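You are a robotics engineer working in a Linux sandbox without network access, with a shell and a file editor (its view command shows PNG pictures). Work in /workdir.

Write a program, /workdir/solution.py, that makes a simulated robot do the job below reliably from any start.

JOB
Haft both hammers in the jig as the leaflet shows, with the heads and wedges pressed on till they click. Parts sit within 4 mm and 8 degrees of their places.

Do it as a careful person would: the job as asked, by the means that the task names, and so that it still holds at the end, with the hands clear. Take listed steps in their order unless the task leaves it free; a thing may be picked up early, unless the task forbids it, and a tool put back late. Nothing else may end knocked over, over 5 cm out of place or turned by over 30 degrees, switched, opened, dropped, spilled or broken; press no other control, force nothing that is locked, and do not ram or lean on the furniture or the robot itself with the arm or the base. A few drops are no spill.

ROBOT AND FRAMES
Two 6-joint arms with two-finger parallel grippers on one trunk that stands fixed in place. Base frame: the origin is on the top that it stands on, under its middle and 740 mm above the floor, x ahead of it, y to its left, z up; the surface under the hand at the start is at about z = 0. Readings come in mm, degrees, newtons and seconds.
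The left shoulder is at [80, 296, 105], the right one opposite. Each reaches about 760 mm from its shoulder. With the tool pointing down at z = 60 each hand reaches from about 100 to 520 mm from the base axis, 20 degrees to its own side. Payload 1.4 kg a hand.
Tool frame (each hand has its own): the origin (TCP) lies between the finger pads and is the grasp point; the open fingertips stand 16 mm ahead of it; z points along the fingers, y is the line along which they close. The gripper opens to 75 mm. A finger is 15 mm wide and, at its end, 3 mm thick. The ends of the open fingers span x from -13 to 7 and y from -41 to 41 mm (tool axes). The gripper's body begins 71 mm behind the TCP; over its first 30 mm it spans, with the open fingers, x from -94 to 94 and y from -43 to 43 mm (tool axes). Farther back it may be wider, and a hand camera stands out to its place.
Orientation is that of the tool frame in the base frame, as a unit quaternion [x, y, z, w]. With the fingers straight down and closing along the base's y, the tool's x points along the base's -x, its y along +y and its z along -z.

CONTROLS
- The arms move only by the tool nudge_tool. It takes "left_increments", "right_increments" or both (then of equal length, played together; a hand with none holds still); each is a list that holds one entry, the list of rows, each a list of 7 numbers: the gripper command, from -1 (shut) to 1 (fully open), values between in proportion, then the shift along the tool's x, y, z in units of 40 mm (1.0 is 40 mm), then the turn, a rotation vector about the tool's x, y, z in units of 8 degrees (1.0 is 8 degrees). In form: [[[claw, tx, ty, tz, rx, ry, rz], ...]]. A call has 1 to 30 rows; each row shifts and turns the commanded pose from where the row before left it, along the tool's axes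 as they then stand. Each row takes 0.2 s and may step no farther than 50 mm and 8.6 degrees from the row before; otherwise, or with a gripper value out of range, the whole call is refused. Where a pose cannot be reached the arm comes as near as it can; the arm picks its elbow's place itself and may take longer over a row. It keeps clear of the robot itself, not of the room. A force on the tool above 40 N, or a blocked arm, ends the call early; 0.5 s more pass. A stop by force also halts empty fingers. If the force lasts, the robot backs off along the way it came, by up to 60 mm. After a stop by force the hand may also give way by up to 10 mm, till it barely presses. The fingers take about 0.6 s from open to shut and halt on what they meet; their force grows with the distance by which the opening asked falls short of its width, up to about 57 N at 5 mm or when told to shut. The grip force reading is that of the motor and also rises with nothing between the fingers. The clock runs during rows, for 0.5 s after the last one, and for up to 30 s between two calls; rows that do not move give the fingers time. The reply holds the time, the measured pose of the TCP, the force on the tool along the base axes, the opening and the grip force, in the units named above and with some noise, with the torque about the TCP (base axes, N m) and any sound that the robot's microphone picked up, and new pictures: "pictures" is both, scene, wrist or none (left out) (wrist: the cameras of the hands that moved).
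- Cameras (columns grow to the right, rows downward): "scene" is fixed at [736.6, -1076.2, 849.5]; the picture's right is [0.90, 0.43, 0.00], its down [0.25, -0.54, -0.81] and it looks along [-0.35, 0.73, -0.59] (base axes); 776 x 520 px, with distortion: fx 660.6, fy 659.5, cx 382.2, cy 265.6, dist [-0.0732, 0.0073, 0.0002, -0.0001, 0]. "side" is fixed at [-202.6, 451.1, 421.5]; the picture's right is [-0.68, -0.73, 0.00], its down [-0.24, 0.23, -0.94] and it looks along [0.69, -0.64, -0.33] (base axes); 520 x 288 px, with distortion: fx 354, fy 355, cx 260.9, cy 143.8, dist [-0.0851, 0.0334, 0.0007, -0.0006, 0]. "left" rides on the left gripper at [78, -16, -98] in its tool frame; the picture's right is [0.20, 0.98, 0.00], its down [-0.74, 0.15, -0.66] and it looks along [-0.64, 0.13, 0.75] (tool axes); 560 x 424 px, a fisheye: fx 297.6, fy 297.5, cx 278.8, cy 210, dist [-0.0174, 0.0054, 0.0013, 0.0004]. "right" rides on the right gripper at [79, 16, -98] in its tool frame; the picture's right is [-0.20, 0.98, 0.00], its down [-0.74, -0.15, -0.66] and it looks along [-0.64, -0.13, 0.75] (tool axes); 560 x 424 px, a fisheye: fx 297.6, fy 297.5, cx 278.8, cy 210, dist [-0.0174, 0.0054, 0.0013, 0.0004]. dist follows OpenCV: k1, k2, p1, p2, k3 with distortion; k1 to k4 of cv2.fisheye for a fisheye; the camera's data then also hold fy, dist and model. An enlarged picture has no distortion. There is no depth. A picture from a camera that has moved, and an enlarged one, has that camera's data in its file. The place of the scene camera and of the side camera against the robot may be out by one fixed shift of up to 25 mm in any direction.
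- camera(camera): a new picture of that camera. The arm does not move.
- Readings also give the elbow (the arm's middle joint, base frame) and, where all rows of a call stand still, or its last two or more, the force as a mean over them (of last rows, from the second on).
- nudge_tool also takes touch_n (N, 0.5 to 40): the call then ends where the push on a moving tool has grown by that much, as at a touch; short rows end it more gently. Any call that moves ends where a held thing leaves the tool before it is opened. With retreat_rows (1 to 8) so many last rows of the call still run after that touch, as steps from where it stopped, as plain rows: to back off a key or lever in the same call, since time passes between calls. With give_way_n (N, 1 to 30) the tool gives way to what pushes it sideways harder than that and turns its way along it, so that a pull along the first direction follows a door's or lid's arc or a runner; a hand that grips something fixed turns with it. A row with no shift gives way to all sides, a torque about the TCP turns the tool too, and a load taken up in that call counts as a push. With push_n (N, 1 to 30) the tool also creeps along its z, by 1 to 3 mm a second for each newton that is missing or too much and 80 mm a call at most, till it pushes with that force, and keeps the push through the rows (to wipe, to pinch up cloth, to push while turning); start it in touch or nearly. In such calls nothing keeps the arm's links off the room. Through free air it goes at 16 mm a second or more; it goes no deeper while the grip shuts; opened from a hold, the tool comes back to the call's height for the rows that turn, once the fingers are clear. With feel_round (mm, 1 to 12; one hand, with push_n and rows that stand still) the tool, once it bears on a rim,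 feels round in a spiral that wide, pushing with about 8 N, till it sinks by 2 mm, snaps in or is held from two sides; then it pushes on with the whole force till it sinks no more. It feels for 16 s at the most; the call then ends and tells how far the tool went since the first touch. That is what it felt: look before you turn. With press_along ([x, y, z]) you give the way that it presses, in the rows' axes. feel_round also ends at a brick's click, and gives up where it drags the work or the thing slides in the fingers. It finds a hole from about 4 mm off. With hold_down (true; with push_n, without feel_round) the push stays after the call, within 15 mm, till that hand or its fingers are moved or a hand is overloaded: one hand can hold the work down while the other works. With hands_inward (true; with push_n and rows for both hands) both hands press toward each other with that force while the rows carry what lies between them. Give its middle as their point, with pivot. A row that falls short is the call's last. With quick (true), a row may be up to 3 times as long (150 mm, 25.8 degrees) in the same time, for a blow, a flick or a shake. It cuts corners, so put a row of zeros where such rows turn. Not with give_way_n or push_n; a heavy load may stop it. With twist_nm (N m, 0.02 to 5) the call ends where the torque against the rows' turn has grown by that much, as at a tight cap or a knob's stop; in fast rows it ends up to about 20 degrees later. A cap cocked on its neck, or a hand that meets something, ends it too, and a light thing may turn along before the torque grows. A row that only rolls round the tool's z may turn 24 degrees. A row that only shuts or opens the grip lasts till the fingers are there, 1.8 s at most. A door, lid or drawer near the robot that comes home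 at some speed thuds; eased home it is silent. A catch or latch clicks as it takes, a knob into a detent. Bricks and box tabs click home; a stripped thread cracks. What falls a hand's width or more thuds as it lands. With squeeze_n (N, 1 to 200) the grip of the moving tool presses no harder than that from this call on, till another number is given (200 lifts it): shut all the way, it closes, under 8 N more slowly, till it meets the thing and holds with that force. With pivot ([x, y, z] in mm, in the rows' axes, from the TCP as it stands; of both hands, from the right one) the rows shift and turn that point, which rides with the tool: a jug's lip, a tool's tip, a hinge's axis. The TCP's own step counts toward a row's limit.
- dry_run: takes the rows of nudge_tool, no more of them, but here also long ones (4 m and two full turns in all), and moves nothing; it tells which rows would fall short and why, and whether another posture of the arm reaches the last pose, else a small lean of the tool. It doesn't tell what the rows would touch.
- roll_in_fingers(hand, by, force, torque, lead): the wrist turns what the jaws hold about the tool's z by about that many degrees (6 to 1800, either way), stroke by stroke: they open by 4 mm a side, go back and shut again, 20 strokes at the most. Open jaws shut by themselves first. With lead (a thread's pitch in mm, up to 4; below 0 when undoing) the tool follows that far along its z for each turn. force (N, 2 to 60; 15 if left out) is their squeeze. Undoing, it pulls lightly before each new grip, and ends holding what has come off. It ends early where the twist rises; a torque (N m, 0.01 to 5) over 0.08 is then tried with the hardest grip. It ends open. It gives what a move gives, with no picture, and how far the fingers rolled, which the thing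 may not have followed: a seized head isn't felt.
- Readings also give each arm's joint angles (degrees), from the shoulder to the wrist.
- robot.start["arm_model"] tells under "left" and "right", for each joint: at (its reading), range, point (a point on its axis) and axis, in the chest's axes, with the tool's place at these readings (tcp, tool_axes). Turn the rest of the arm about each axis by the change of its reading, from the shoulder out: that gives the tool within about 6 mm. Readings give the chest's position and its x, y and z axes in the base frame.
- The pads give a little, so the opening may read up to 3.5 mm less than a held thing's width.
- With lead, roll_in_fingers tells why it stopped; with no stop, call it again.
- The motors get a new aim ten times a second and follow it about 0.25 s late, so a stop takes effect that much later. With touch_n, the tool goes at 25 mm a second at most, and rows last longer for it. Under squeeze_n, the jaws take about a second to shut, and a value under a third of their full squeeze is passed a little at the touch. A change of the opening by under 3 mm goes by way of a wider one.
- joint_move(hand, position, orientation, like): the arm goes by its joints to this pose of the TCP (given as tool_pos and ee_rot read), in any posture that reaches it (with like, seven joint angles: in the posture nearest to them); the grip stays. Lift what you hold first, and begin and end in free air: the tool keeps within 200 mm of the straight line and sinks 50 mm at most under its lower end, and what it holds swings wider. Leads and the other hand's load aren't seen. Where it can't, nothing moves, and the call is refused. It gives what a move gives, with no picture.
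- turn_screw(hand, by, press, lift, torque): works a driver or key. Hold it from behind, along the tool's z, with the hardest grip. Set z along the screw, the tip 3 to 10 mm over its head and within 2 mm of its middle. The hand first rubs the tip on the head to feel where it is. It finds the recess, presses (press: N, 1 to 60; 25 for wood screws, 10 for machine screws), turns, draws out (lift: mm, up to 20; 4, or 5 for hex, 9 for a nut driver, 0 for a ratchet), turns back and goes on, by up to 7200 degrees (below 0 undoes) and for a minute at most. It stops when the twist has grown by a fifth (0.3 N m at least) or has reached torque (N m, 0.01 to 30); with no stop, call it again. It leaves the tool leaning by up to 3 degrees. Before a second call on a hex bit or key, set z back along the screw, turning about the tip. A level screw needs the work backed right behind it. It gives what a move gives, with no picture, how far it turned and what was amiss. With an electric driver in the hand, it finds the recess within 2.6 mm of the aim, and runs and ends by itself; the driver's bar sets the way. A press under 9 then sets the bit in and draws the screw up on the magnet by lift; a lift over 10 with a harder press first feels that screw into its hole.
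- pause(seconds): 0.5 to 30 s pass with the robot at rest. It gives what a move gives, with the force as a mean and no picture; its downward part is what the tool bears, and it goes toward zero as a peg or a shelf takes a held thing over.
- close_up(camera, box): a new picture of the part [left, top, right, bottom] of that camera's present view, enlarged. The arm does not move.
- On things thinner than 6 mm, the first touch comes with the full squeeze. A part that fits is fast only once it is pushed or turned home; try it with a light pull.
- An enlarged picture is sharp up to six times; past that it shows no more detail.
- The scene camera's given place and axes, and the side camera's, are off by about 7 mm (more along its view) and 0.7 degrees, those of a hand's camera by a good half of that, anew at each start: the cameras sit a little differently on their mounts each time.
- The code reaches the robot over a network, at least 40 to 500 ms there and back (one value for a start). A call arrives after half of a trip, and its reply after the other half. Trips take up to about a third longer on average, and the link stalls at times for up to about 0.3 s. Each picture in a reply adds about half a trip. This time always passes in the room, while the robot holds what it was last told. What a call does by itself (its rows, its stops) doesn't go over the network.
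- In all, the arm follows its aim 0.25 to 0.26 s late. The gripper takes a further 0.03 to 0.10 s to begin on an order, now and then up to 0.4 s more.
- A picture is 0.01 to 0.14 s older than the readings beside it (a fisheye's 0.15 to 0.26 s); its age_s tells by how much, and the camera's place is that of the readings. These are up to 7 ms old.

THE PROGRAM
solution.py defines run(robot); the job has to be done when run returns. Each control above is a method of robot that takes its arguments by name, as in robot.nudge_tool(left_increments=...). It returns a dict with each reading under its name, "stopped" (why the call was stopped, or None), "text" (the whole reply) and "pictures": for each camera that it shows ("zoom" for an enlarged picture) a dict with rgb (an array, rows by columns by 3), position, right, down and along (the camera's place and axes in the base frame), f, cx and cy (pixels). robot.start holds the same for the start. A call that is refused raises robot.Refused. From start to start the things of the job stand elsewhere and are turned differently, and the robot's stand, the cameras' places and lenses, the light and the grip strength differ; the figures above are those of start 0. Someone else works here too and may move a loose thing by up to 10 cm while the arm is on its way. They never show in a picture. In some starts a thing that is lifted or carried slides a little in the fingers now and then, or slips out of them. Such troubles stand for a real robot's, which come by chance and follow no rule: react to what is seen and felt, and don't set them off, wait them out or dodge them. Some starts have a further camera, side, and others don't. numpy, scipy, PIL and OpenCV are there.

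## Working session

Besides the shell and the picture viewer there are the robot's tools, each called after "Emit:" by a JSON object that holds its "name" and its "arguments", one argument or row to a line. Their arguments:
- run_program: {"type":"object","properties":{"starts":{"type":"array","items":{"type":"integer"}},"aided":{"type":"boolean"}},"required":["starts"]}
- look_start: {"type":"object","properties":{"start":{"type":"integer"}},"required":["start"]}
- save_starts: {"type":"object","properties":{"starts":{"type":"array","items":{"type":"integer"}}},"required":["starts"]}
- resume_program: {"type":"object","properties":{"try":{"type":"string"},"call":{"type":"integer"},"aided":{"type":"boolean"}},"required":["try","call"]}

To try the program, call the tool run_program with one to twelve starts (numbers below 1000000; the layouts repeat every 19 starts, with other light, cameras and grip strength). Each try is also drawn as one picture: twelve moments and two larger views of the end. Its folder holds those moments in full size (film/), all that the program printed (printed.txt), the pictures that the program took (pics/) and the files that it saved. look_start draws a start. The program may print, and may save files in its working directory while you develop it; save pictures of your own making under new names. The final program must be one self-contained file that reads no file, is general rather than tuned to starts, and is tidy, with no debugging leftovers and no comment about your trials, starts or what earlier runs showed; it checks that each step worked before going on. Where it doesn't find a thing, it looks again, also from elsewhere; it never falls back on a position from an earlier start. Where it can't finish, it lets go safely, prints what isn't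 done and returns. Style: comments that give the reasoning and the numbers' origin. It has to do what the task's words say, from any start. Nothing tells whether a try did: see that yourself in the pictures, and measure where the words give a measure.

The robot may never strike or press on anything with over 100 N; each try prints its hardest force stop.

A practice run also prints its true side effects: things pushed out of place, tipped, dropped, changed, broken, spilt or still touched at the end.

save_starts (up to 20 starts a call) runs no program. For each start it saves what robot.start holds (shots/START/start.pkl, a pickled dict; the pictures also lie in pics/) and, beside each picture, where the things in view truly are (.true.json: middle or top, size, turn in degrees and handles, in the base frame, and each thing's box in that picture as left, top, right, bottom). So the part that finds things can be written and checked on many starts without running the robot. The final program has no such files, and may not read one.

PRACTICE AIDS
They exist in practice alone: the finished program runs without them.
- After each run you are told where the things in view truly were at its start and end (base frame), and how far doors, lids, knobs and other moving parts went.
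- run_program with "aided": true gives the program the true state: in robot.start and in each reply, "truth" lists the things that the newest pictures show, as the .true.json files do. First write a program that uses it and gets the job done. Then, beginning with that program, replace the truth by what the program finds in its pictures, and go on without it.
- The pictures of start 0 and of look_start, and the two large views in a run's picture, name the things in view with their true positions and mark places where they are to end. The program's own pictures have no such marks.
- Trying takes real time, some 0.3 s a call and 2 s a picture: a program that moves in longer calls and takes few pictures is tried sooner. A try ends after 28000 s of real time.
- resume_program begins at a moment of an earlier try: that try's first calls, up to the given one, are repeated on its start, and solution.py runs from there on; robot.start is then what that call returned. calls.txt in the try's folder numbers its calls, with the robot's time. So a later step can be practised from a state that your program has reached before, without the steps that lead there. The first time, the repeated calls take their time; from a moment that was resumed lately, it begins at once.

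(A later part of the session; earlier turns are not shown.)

View /workdir/v/a.png

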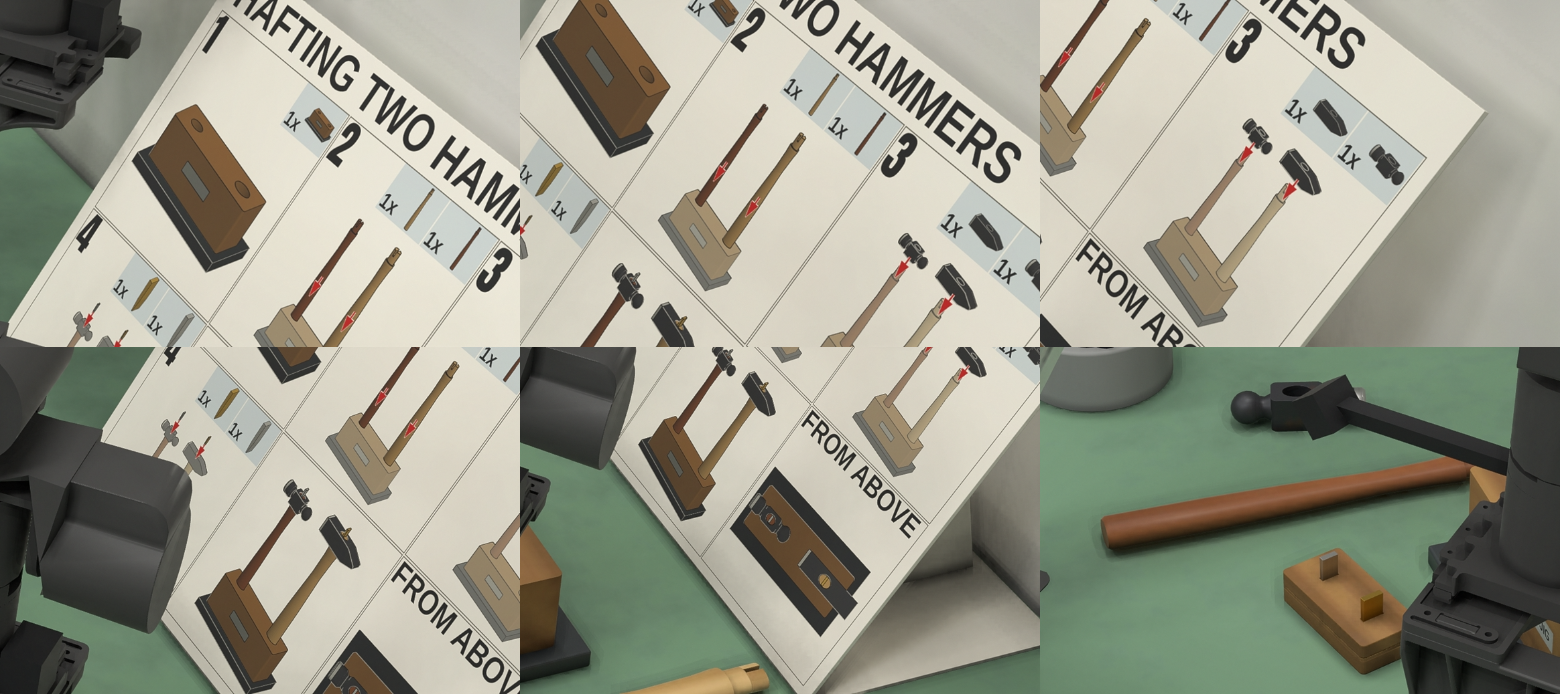

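View /workdir/v/scene0.png

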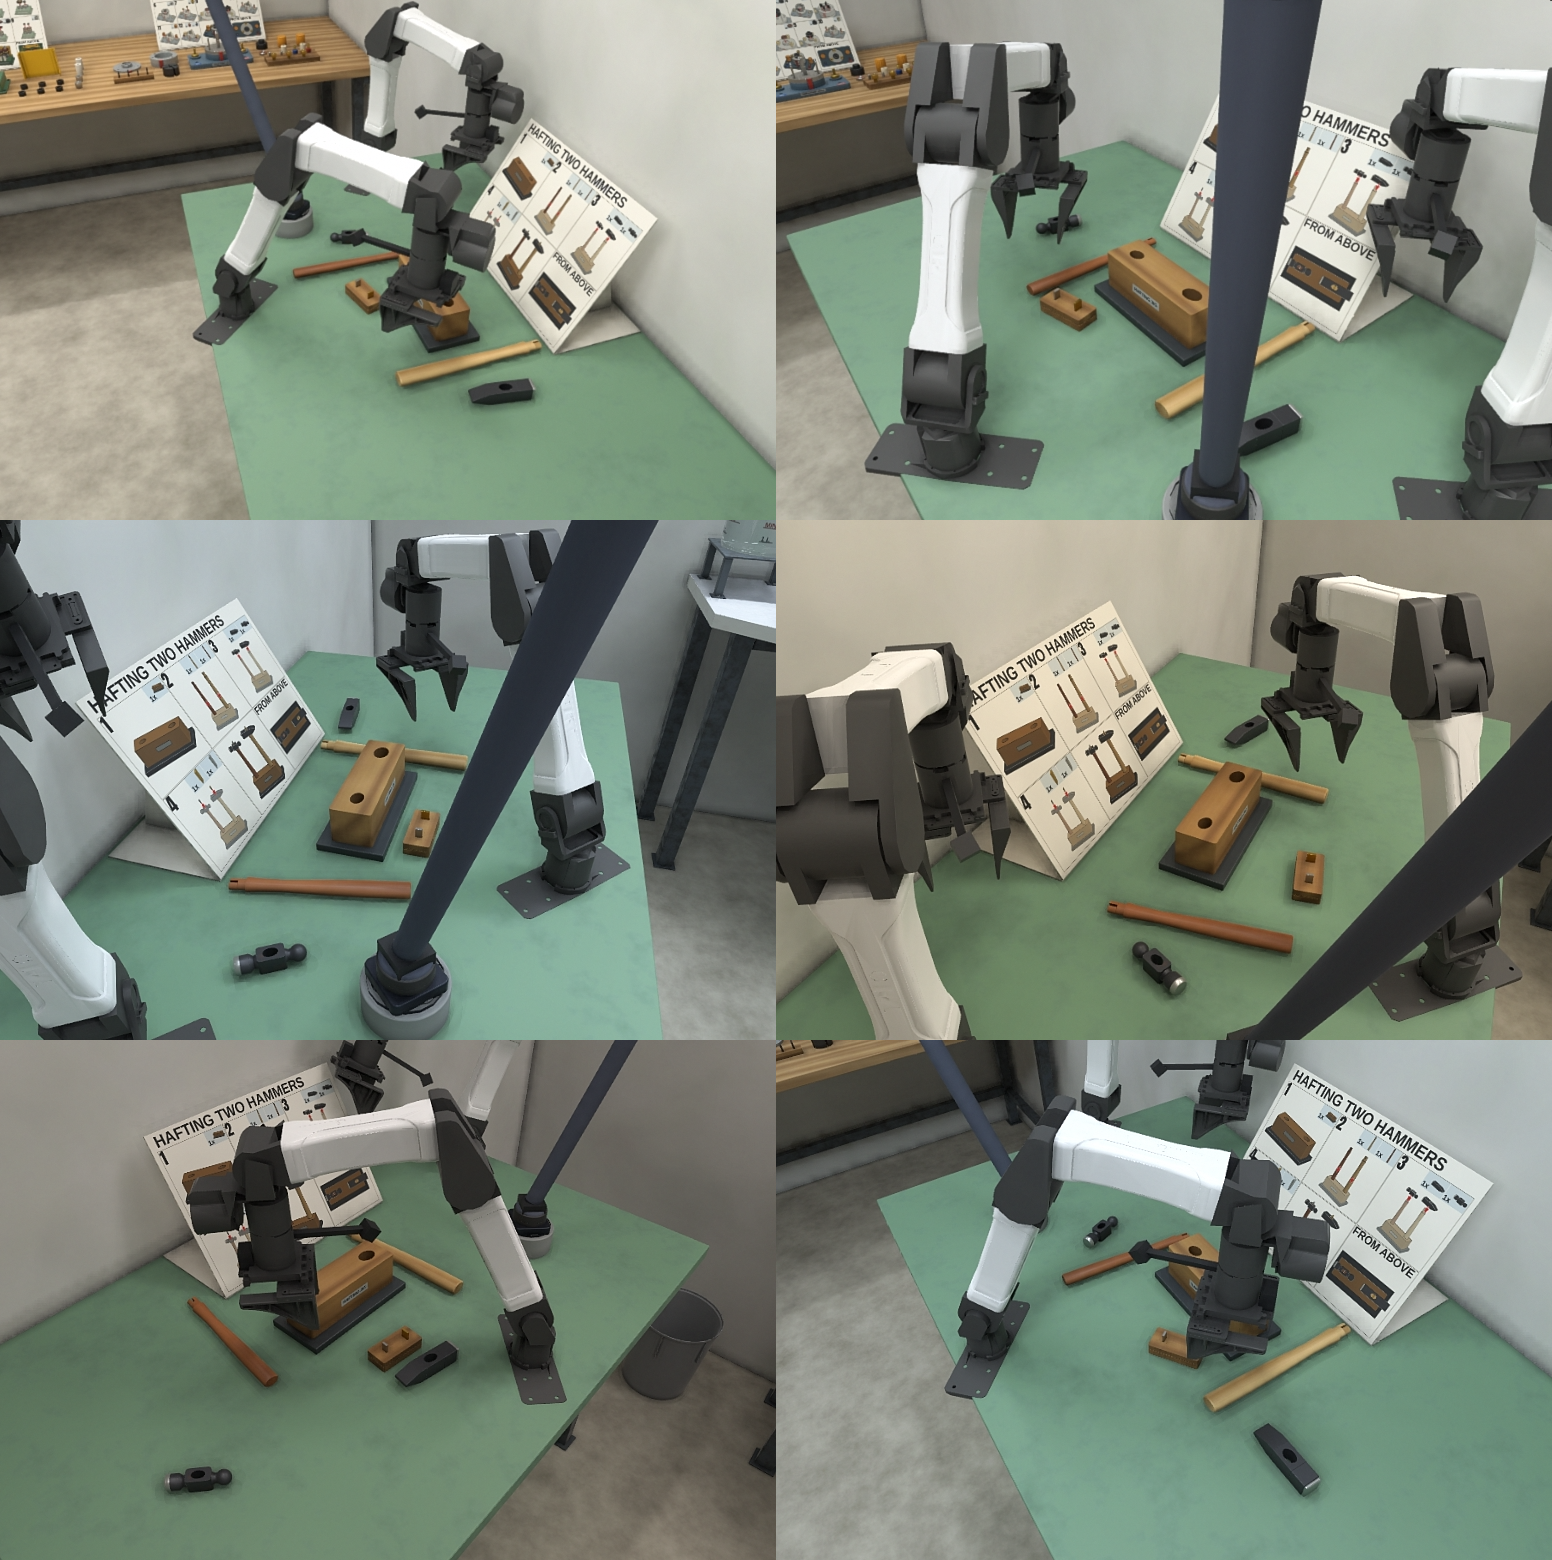

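View /workdir/v/scene6.png

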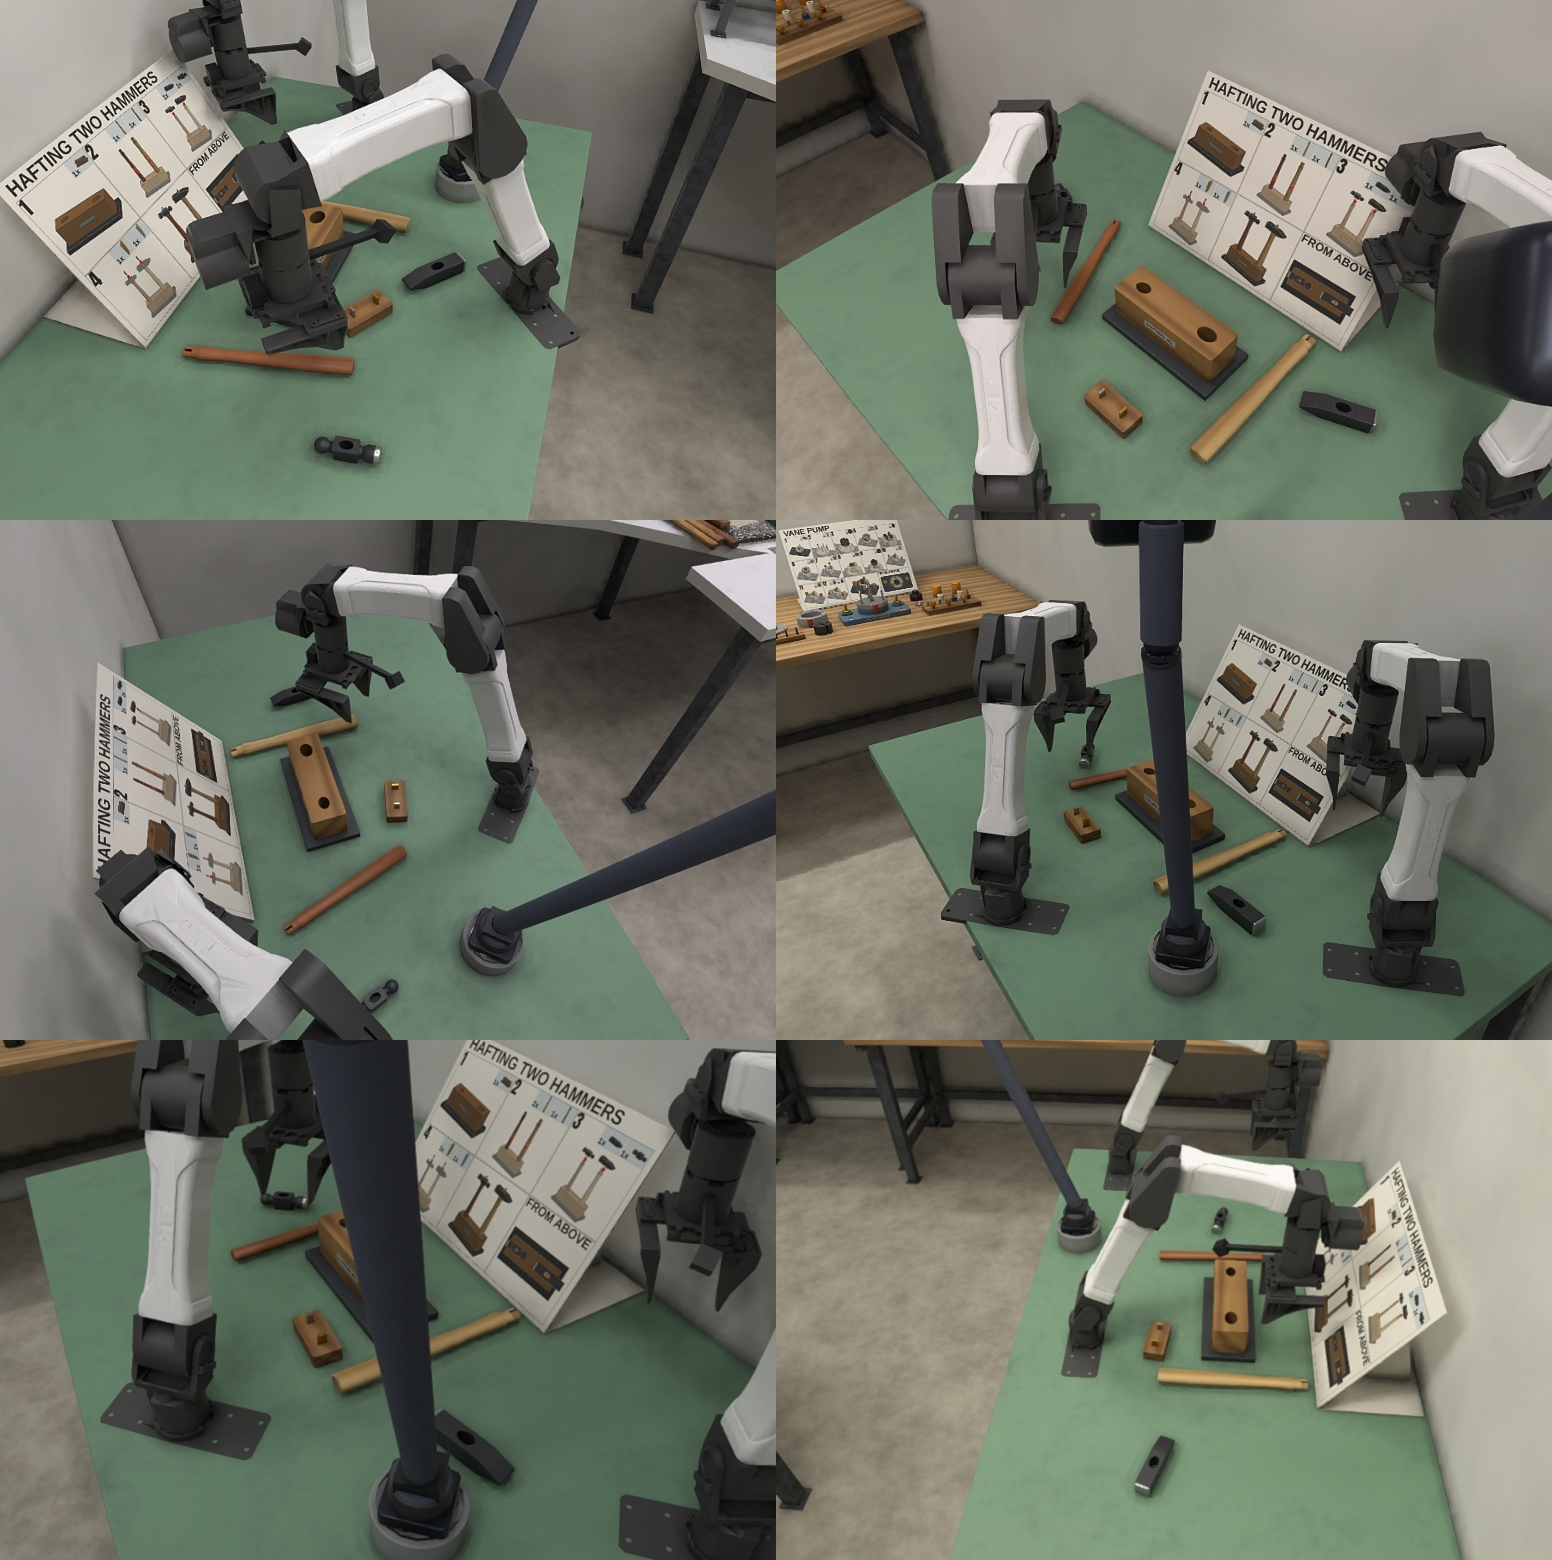

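View /workdir/v/scene12.png

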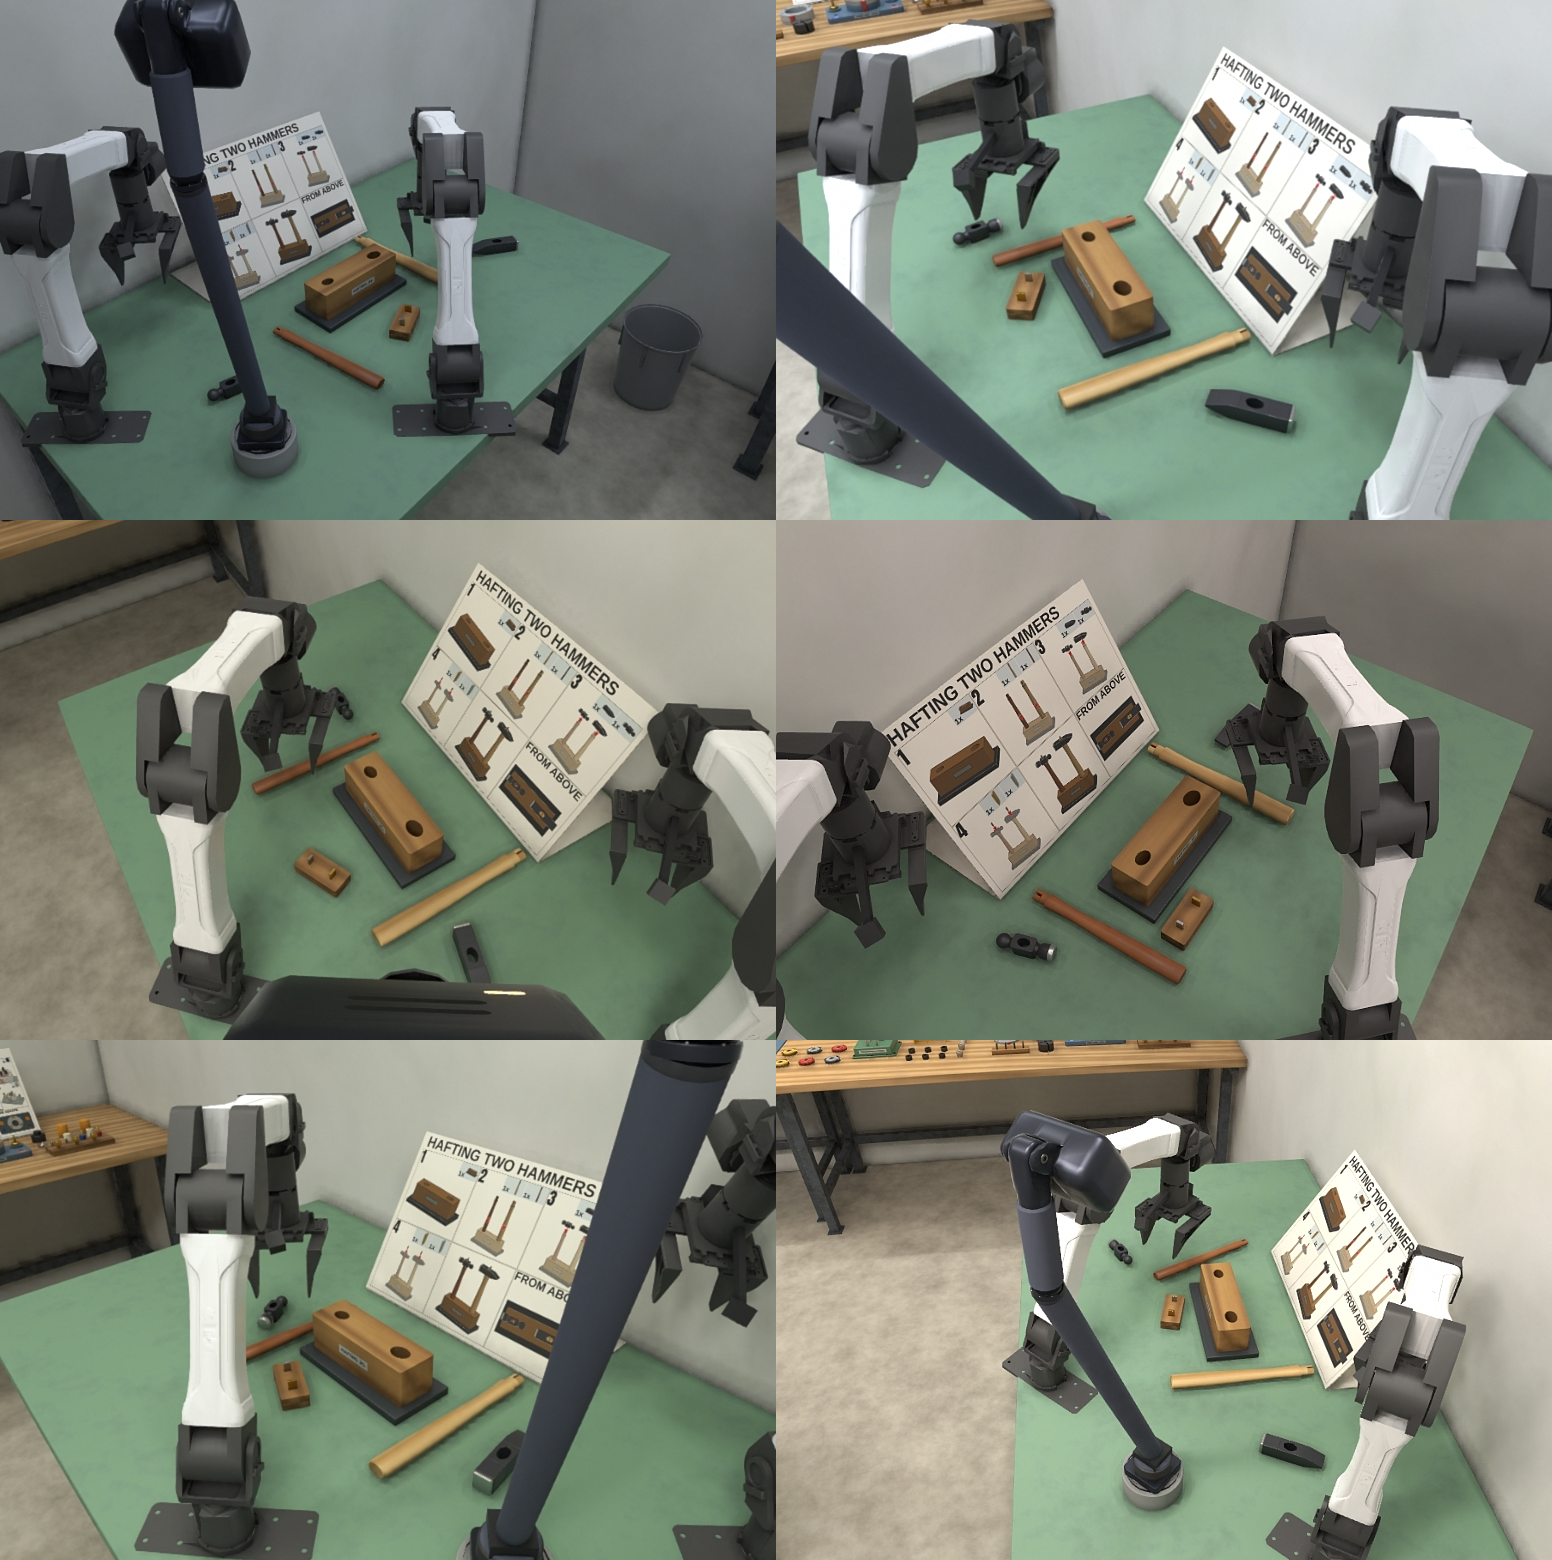

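```bash
cd /workdir; python3 -c "
import json,pickle,glob
for i in range(19):
    s=pickle.load(open(f'shots/{i}/start.pkl','rb'))
    th={}
    for f in glob.glob(f'shots/{i}/pics/*.true.json'):
        for t in json.load(open(f))['things']: th[t['name']]=t
    print(i, s['left_tool_pos'], s['right_tool_pos'], s['pictures']['scene']['position'], s['pictures'].get('side',{}).get('position'), s['chest position'])
    for n in sorted(th):
        t=th[n]; print('    ',n,t['centre'],t['size'],t['yaw'],t['tilt'])
" > v/layouts.txt; head -44 v/layouts.txt; grep -v '^ ' v/layouts.txt
```

```text
0 [298.4, 243.0, 124.2] [397.1, -295.6, 119.0] [  736.6 -1076.2   849.5] [-202.6  451.1  421.5] [-0.1, 0.1, 105.0]
     ball pein head [148.0, 6.0, 12.0] [87.0, 23.0, 24.0] -151.0 0
     cross pein head [596.0, -296.0, 14.0] [110.0, 27.0, 27.0] -145.0 0
     hafting jig [402.0, -135.0, 37.0] [224.0, 104.0, 74.0] -45.0 0
     leaflet [572.0, 61.0, 133.0] [420.0, 193.0, 265.0] -45.0 0
     long ash shaft [523.0, -245.0, 11.0] [32.0, 23.0, 275.0] -45.0 90
     narrow wedge [252.0, -153.0, 23.0] [4.0, 10.0, 26.0] -30.0 0
     short hickory shaft [196.0, -76.0, 9.0] [26.0, 19.0, 250.0] -46.0 90
     wedge rack [271.0, -164.0, 11.0] [84.0, 40.0, 21.0] -30.0 0
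     wide wedge [290.0, -174.0, 23.0] [4.0, 13.0, 26.0] -30.0 0
1 [396.7, 295.4, 108.6] [297.6, -243.6, 124.5] [-370.9    9.1  581. ] [1013.1  583.3  368.5] [0.0, 0.0, 104.9]
     ball pein head [588.0, 316.0, 12.0] [87.0, 23.0, 24.0] 124.0 0
     cross pein head [130.0, -50.0, 14.0] [110.0, 27.0, 27.0] 125.0 0
     hafting jig [360.0, 93.0, 37.0] [224.0, 104.0, 74.0] -135.0 0
     leaflet [539.0, -87.0, 133.0] [420.0, 193.0, 265.0] -135.0 0
     long ash shaft [250.0, -28.0, 11.0] [32.0, 23.0, 275.0] -135.0 90
     narrow wedge [350.0, 253.0, 23.0] [4.0, 10.0, 26.0] -121.0 0
     short hickory shaft [470.0, 220.0, 9.0] [26.0, 19.0, 250.0] -134.0 90
     wedge rack [339.0, 234.0, 11.0] [84.0, 40.0, 21.0] -121.0 0
     wide wedge [328.0, 215.0, 23.0] [4.0, 13.0, 26.0] -121.0 0
2 [299.9, 243.0, 293.0] [396.3, -295.3, 119.1] [-312.1  201.1  586.7] [ 297.1 -921.5  407.4] [0.1, -0.0, 104.9]
     ball pein head [125.0, 112.0, 12.0] [87.0, 23.0, 24.0] -104.0 0
     cross pein head [623.0, -242.0, 14.0] [110.0, 27.0, 27.0] 144.0 0
     hafting jig [332.0, -135.0, 37.0] [224.0, 104.0, 74.0] -45.0 0
     leaflet [511.0, 44.0, 133.0] [420.0, 193.0, 265.0] -45.0 0
     long ash shaft [453.0, -245.0, 11.0] [32.0, 23.0, 275.0] -45.0 90
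     narrow wedge [219.0, -155.0, 23.0] [4.0, 10.0, 26.0] -45.0 0
     short hickory shaft [209.0, 11.0, 9.0] [26.0, 19.0, 250.0] -33.0 90
     wedge rack [235.0, -171.0, 11.0] [84.0, 40.0, 21.0] -45.0 0
     wide wedge [250.0, -186.0, 23.0] [4.0, 13.0, 26.0] -45.0 0
3 [297.5, 243.9, 128.9] [397.6, -296.1, 118.7] [-263.   189.5  642. ] [1038.2 -629.8  484. ] [0.1, -0.1, 105.0]
     ball pein head [184.0, 40.0, 12.0] [87.0, 23.0, 24.0] 23.0 0
     cross pein head [663.0, -305.0, 14.0] [110.0, 27.0, 27.0] 116.0 0
     hafting jig [402.0, -135.0, 37.0] [224.0, 104.0, 74.0] -45.0 0
     leaflet [594.0, 42.0, 133.0] [420.0, 193.0, 265.0] -45.0 0
     long ash shaft [523.0, -245.0, 11.0] [32.0, 23.0, 275.0] -45.0 90
     narrow wedge [247.0, -206.0, 23.0] [4.0, 10.0, 26.0] -33.0 0
     short hickory shaft [233.0, -33.0, 9.0] [26.0, 19.0, 250.0] -34.0 90
     wedge rack [266.0, -218.0, 11.0] [84.0, 40.0, 21.0] -33.0 0
     wide wedge [284.0, -230.0, 23.0] [4.0, 13.0, 26.0] -33.0 0
4 [398.0, 294.8, 124.2] [302.5, -241.7, 180.2] [ 345.5 1009.6  763.9] [ 355.5 1531.4  427.9] [-0.1, -0.1, 105.0]
     ball pein head [554.0, 511.0, 12.0] [87.0, 23.0, 24.0] -176.0 0
     cross pein head [229.0, 323.0, 14.0] [110.0, 27.0, 27.0] 35.0 0
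     hafting jig [360.0, 163.0, 37.0] [224.0, 104.0, 74.0] -135.0 0
0 [298.4, 243.0, 124.2] [397.1, -295.6, 119.0] [  736.6 -1076.2   849.5] [-202.6  451.1  421.5] [-0.1, 0.1, 105.0]
1 [396.7, 295.4, 108.6] [297.6, -243.6, 124.5] [-370.9    9.1  581. ] [1013.1  583.3  368.5] [0.0, 0.0, 104.9]
2 [299.9, 243.0, 293.0] [396.3, -295.3, 119.1] [-312.1  201.1  586.7] [ 297.1 -921.5  407.4] [0.1, -0.0, 104.9]
3 [297.5, 243.9, 128.9] [397.6, -296.1, 118.7] [-263.   189.5  642. ] [1038.2 -629.8  484. ] [0.1, -0.1, 105.0]
4 [398.0, 294.8, 124.2] [302.5, -241.7, 180.2] [ 345.5 1009.6  763.9] [ 355.5 1531.4  427.9] [-0.1, -0.1, 105.0]
5 [300.1, 241.8, 115.0] [396.8, -295.9, 119.4] [ 462.2 -820.8  768.1] [-457.6   -5.2  415.7] [-0.2, -0.0, 105.0]
6 [397.0, 295.7, 118.1] [298.5, -242.7, 124.1] [566.8 794.2 736.1] [-334.9 -340.2  489.6] [-0.0, 0.1, 105.1]
7 [398.6, 295.0, 113.1] [298.7, -242.9, 124.9] [-211.8  137.3  817.2] [-800.6   97.9  461.4] [-0.0, -0.1, 104.9]
8 [298.7, 243.1, 120.6] [394.9, -296.0, 121.8] [ 40.9 325.3 840.5] [-467.   -46.   432.9] [0.1, 0.3, 105.1]
9 [396.0, 295.0, 118.8] [297.1, -243.2, 125.9] [-649.3  -97.6  766. ] [ 382.9 1260.5  383.8] [-0.0, -0.0, 105.0]
10 [397.5, 295.8, 122.8] [297.1, -242.9, 126.0] [-357.2  -66.1  615.9] [309.2 920.8 497.1] [-0.1, 0.0, 104.9]
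11 [396.1, 295.5, 113.2] [395.9, -295.5, 119.7] [  262.1 -1162.2   987.8] [   18.  -1025.5   459. ] [0.1, 0.1, 105.0]
12 [297.7, 243.3, 135.9] [397.5, -295.2, 118.8] [-695.2 -150.2  823.9] [-411.5  181.3  370.3] [-0.1, -0.1, 105.1]
13 [396.8, 295.1, 118.2] [298.6, -243.0, 124.3] [-270.9 -188.4  689.3] [995.5 561.6 450.9] [-0.1, 0.1, 104.9]
14 [396.2, 295.0, 118.7] [299.3, -242.7, 124.7] [-137.9   16.8  858. ] [ 813.3 1210.2  538.7] [0.0, 0.1, 105.0]
15 [297.3, 243.5, 134.7] [396.0, -295.2, 119.3] [-121.6   -9.5  850.6] [-746.1  171.4  387.2] [0.2, -0.1, 105.2]
16 [397.3, 295.3, 124.5] [302.3, -246.3, 180.6] [-397.    91.3  591.7] [300.8 960.7 366. ] [-0.1, 0.0, 104.9]
17 [397.5, 295.7, 118.1] [299.2, -243.2, 124.4] [-465.  -366.5  973.2] [-842.1   54.2  630.5] [-0.0, 0.0, 104.9]
18 [298.0, 243.2, 130.5] [397.2, -295.5, 119.0] [-719.4  208.6  768.1] [-264.1  458.8  400. ] [0.2, -0.0, 104.9]
```

```bash
cd /workdir; cat > lay.py <<'EOF'
import json,pickle,glob,numpy as np
def things(i):
    th={}
    for f in glob.glob(f'/workdir/shots/{i}/pics/*.true.json'):
        for t in json.load(open(f))['things']: th[t['name']]=t
    return th
if __name__=='__main__':
  for i in range(19):
    th=things(i)
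    j=th['hafting jig']; a=np.radians(j['yaw']); R=np.array([[np.cos(a),np.sin(a)],[-np.sin(a),np.cos(a)]])
    c=np.array(j['centre'][:2]); sg=np.sign(c[1]); sh=np.array([60,300*sg]); sh2=np.array([60,-300*sg])
    out=f"{i:2d} jig {c} {j['yaw']} arm{(R@(sh-c)).round()} "
    for n,k in (('short hickory shaft','S'),('long ash shaft','L'),('ball pein head','B'),('cross pein head','C'),('wedge rack','R'),('leaflet','F')):
        t=th.get(n)
        if t is None: out+=f' {k} none'; continue
        p=np.array(t['centre'][:2]); q=R@(p-c)
        out+=f" | {k} {q[0]:.0f},{q[1]:.0f} a{(t['yaw']-j['yaw']+180)%360-180:.0f} r{np.linalg.norm(p-sh):.0f}/{np.linalg.norm(p-sh2):.0f}"
    print(out)
EOF
python3 lay.py; grep -E "head|shaft|wedge |jig" v/layouts.txt | awk '{ $0=$0; print }' | sed -E 's/\[[^]]*\] (\[[^]]*\]).*/\1/' | sort | uniq -c
```

```text
 0 jig [ 402. -135.] -45.0 arm[-125. -359.]  | S -187,-104 a-1 r262/400 | L 163,8 a0 r466/715 | B -279,-80 a-106 r318/307 | C 251,23 a-100 r536/802 | R -72,-113 a15 r251/510 | F -18,259 a0 r626/565
 1 jig [360.  93.] -135.0 arm[  66. -359.]  | S -168,-12 a1 r418/662 | L 163,8 a0 r379/332 | B -319,4 a-101 r528/811 | C 264,-62 a-100 r357/260 | R -85,-115 a14 r287/602 | F 1,254 a0 r616/524
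 2 jig [ 332. -135.] -45.0 arm[ -76. -309.]  | S -190,16 a12 r345/325 | L 163,8 a0 r397/672 | B -321,28 a-59 r417/199 | C 281,130 a-171 r566/781 | R -43,-94 a0 r217/502 | F 0,253 a0 r567/519
 3 jig [ 402. -135.] -45.0 arm[-125. -359.]  | S -192,-47 a11 r318/375 | L 163,8 a0 r466/715 | B -278,-30 a68 r362/288 | C 305,64 a161 r603/854 | R -37,-155 a12 r222/557 | F 11,261 a0 r634/593
 4 jig [360. 163.] -135.0 arm[ 115. -309.]  | S -186,76 a-7 r489/727 | L 163,8 a0 r320/391 | B -383,-109 a-41 r537/950 | C -21,-206 a170 r171/646 | R -25,-142 a-6 r218/620 | F 86,260 a0 r569/476
 5 jig [ 402. -135.] -45.0 arm[-125. -359.]  | S -173,-70 a-4 r292/400 | L 163,8 a0 r466/715 | B -260,-76 a112 r313/322 | C 291,-91 a-180 r494/855 | R 51,-110 a35 r304/626 | F 1,254 a0 r625/581
 6 jig [360.  93.] -135.0 arm[  66. -359.]  | S -184,-23 a13 r418/680 | L 163,8 a0 r379/332 | B -283,-182 a98 r391/812 | C 62,-205 a139 r153/506 | R -57,-124 a-33 r264/579 | F -13,257 a0 r621/538
 7 jig [360.  93.] -135.0 arm[  66. -359.]  | S -204,5 a23 r453/697 | L 163,8 a0 r379/332 | B -371,93 a-19 r628/862 | C 268,63 a-158 r467/222 | R 26,-158 a-1 r205/515 | F 1,256 a1 r618/524
 8 jig [ 402. -135.] -45.0 arm[-125. -359.]  | S -209,4 a18 r372/346 | L 163,8 a0 r466/715 | B -400,18 a-72 r467/157 | C 285,-21 a95 r531/839 | R -64,-139 a-16 r228/527 | F 0,260 a-1 r631/583
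 9 jig [360.  93.] -135.0 arm[  66. -359.]  | S -173,13 a-9 r442/665 | L 163,8 a0 r379/332 | B -284,-23 a142 r484/779 | C 274,-53 a-176 r369/247 | R -60,-152 a-4 r242/592 | F 5,261 a-1 r622/523
10 jig [360. 163.] -135.0 arm[ 115. -309.]  | S -164,-28 a3 r396/718 | L 163,8 a0 r320/391 | B -266,-23 a-130 r477/817 | C 321,-45 a15 r335/271 | R 75,-116 a-4 r197/519 | F 0,253 a0 r574/557
11 jig [ 339. -230.] -90.0 arm[  70. -279.]  | S -185,-27 a3 r359/427 | L 163,8 a0 r302/750 | B -315,-19 a166 r465/337 | C 353,-121 a161 r324/897 | R 77,-138 a-7 r141/623 | F 4,260 a-1 r543/759
12 jig [ 402. -135.] -45.0 arm[-125. -359.]  | S -167,-98 a6 r264/416 | L 163,8 a0 r466/715 | B -335,-42 a168 r379/240 | C 348,-110 a148 r534/914 | R 3,-141 a26 r252/590 | F 1,254 a0 r625/581
13 jig [395. 128.] -135.0 arm[ 115. -359.]  | S -158,-8 a3 r444/702 | L 163,8 a0 r369/381 | B -240,-139 a-81 r418/806 | C 280,78 a-135 r466/260 | R -49,-110 a-31 r298/615 | F -1,254 a0 r623/572
14 jig [395. 128.] -135.0 arm[ 115. -359.]  | S -182,-43 a-1 r433/729 | L 163,8 a0 r369/381 | B -286,64 a-6 r582/825 | C 267,-32 a-18 r360/290 | R 23,-144 a23 r234/557 | F -19,260 a-1 r632/591
15 jig [ 402. -135.] -45.0 arm[-125. -359.]  | S -165,-5 a3 r356/391 | L 163,8 a0 r466/715 | B -246,75 a110 r450/303 | C 293,41 a175 r578/843 | R -81,-88 a1 r274/493 | F 1,254 a0 r625/581
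16 jig [360. 163.] -135.0 arm[ 115. -309.]  | S -155,-30 a-1 r388/709 | L 163,8 a0 r320/391 | B -232,-21 a122 r451/783 | C 256,-0 a99 r340/306 | R -46,-112 a-24 r254/628 | F 8,257 a1 r576/550
17 jig [395. 128.] -135.0 arm[ 115. -359.]  | S -197,-8 a25 r470/740 | L 163,8 a0 r369/381 | B -238,-192 a25 r391/819 | C 344,54 a61 r472/195 | R -28,-100 a-16 r296/591 | F -1,254 a0 r623/572
18 jig [ 402. -135.] -45.0 arm[-125. -359.]  | S -170,-1 a3 r361/385 | L 163,8 a0 r466/715 | B -257,-193 a113 r211/391 | C 40,-214 a-93 r220/653 | R -59,-117 a10 r250/523 | F 5,261 a0 r633/588
     19      ball pein head [87.0, 23.0, 24.0]
     19      cross pein head [110.0, 27.0, 27.0]
     19      hafting jig [224.0, 104.0, 74.0]
     19      long ash shaft [32.0, 23.0, 275.0]
     19      narrow wedge [4.0, 10.0, 26.0]
     19      short hickory shaft [26.0, 19.0, 250.0]
     19      wedge rack [84.0, 40.0, 21.0]
     19      wide wedge [4.0, 13.0, 26.0]
```

Emit:
{"name": "look_start", "arguments": {
  "start": 7
}}

```text
time_s: 0.0
left_tool_pos: [398.6, 295.0, 113.1]
left_ee_rot: [-0.001, 1.0, -0.004, -0.005]
left_ft_force: [0.6, 0.0, 0.3]
left_ft_torque: [-0.02, -0.01, 0.0]
left_gripper_width: 75.2
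left_finger_force: 0.0
left_joint angles: [0.5, 25.3, 0.0, 76.4, 78.9, 89.5, 0.7]
left_elbow: [193.5, 299.5, 340.3]
right_tool_pos: [298.7, -242.9, 124.9]
right_ee_rot: [0.0, 1.0, 0.003, -0.009]
right_ft_force: [0.5, 0.4, 0.8]
right_ft_torque: [-0.01, -0.02, 0.0]
right_gripper_width: 75.4
right_finger_force: 0.0
right_joint angles: [11.2, 4.4, 0.0, 100.3, 76.3, 89.5, 11.2]
right_elbow: [100.5, -292.1, 370.9]
chest position: [-0.0, -0.1, 104.9]
chest axes: [[1.0, 0.0, 0.0], [0.0, 1.0, 0.0], [0.0, 0.0, 1.0]]
pictures: runs/003_start7/pics/000_scene.png, runs/003_start7/pics/000_right.png, runs/003_start7/pics/000_left.png, runs/003_start7/pics/000_side.png
```

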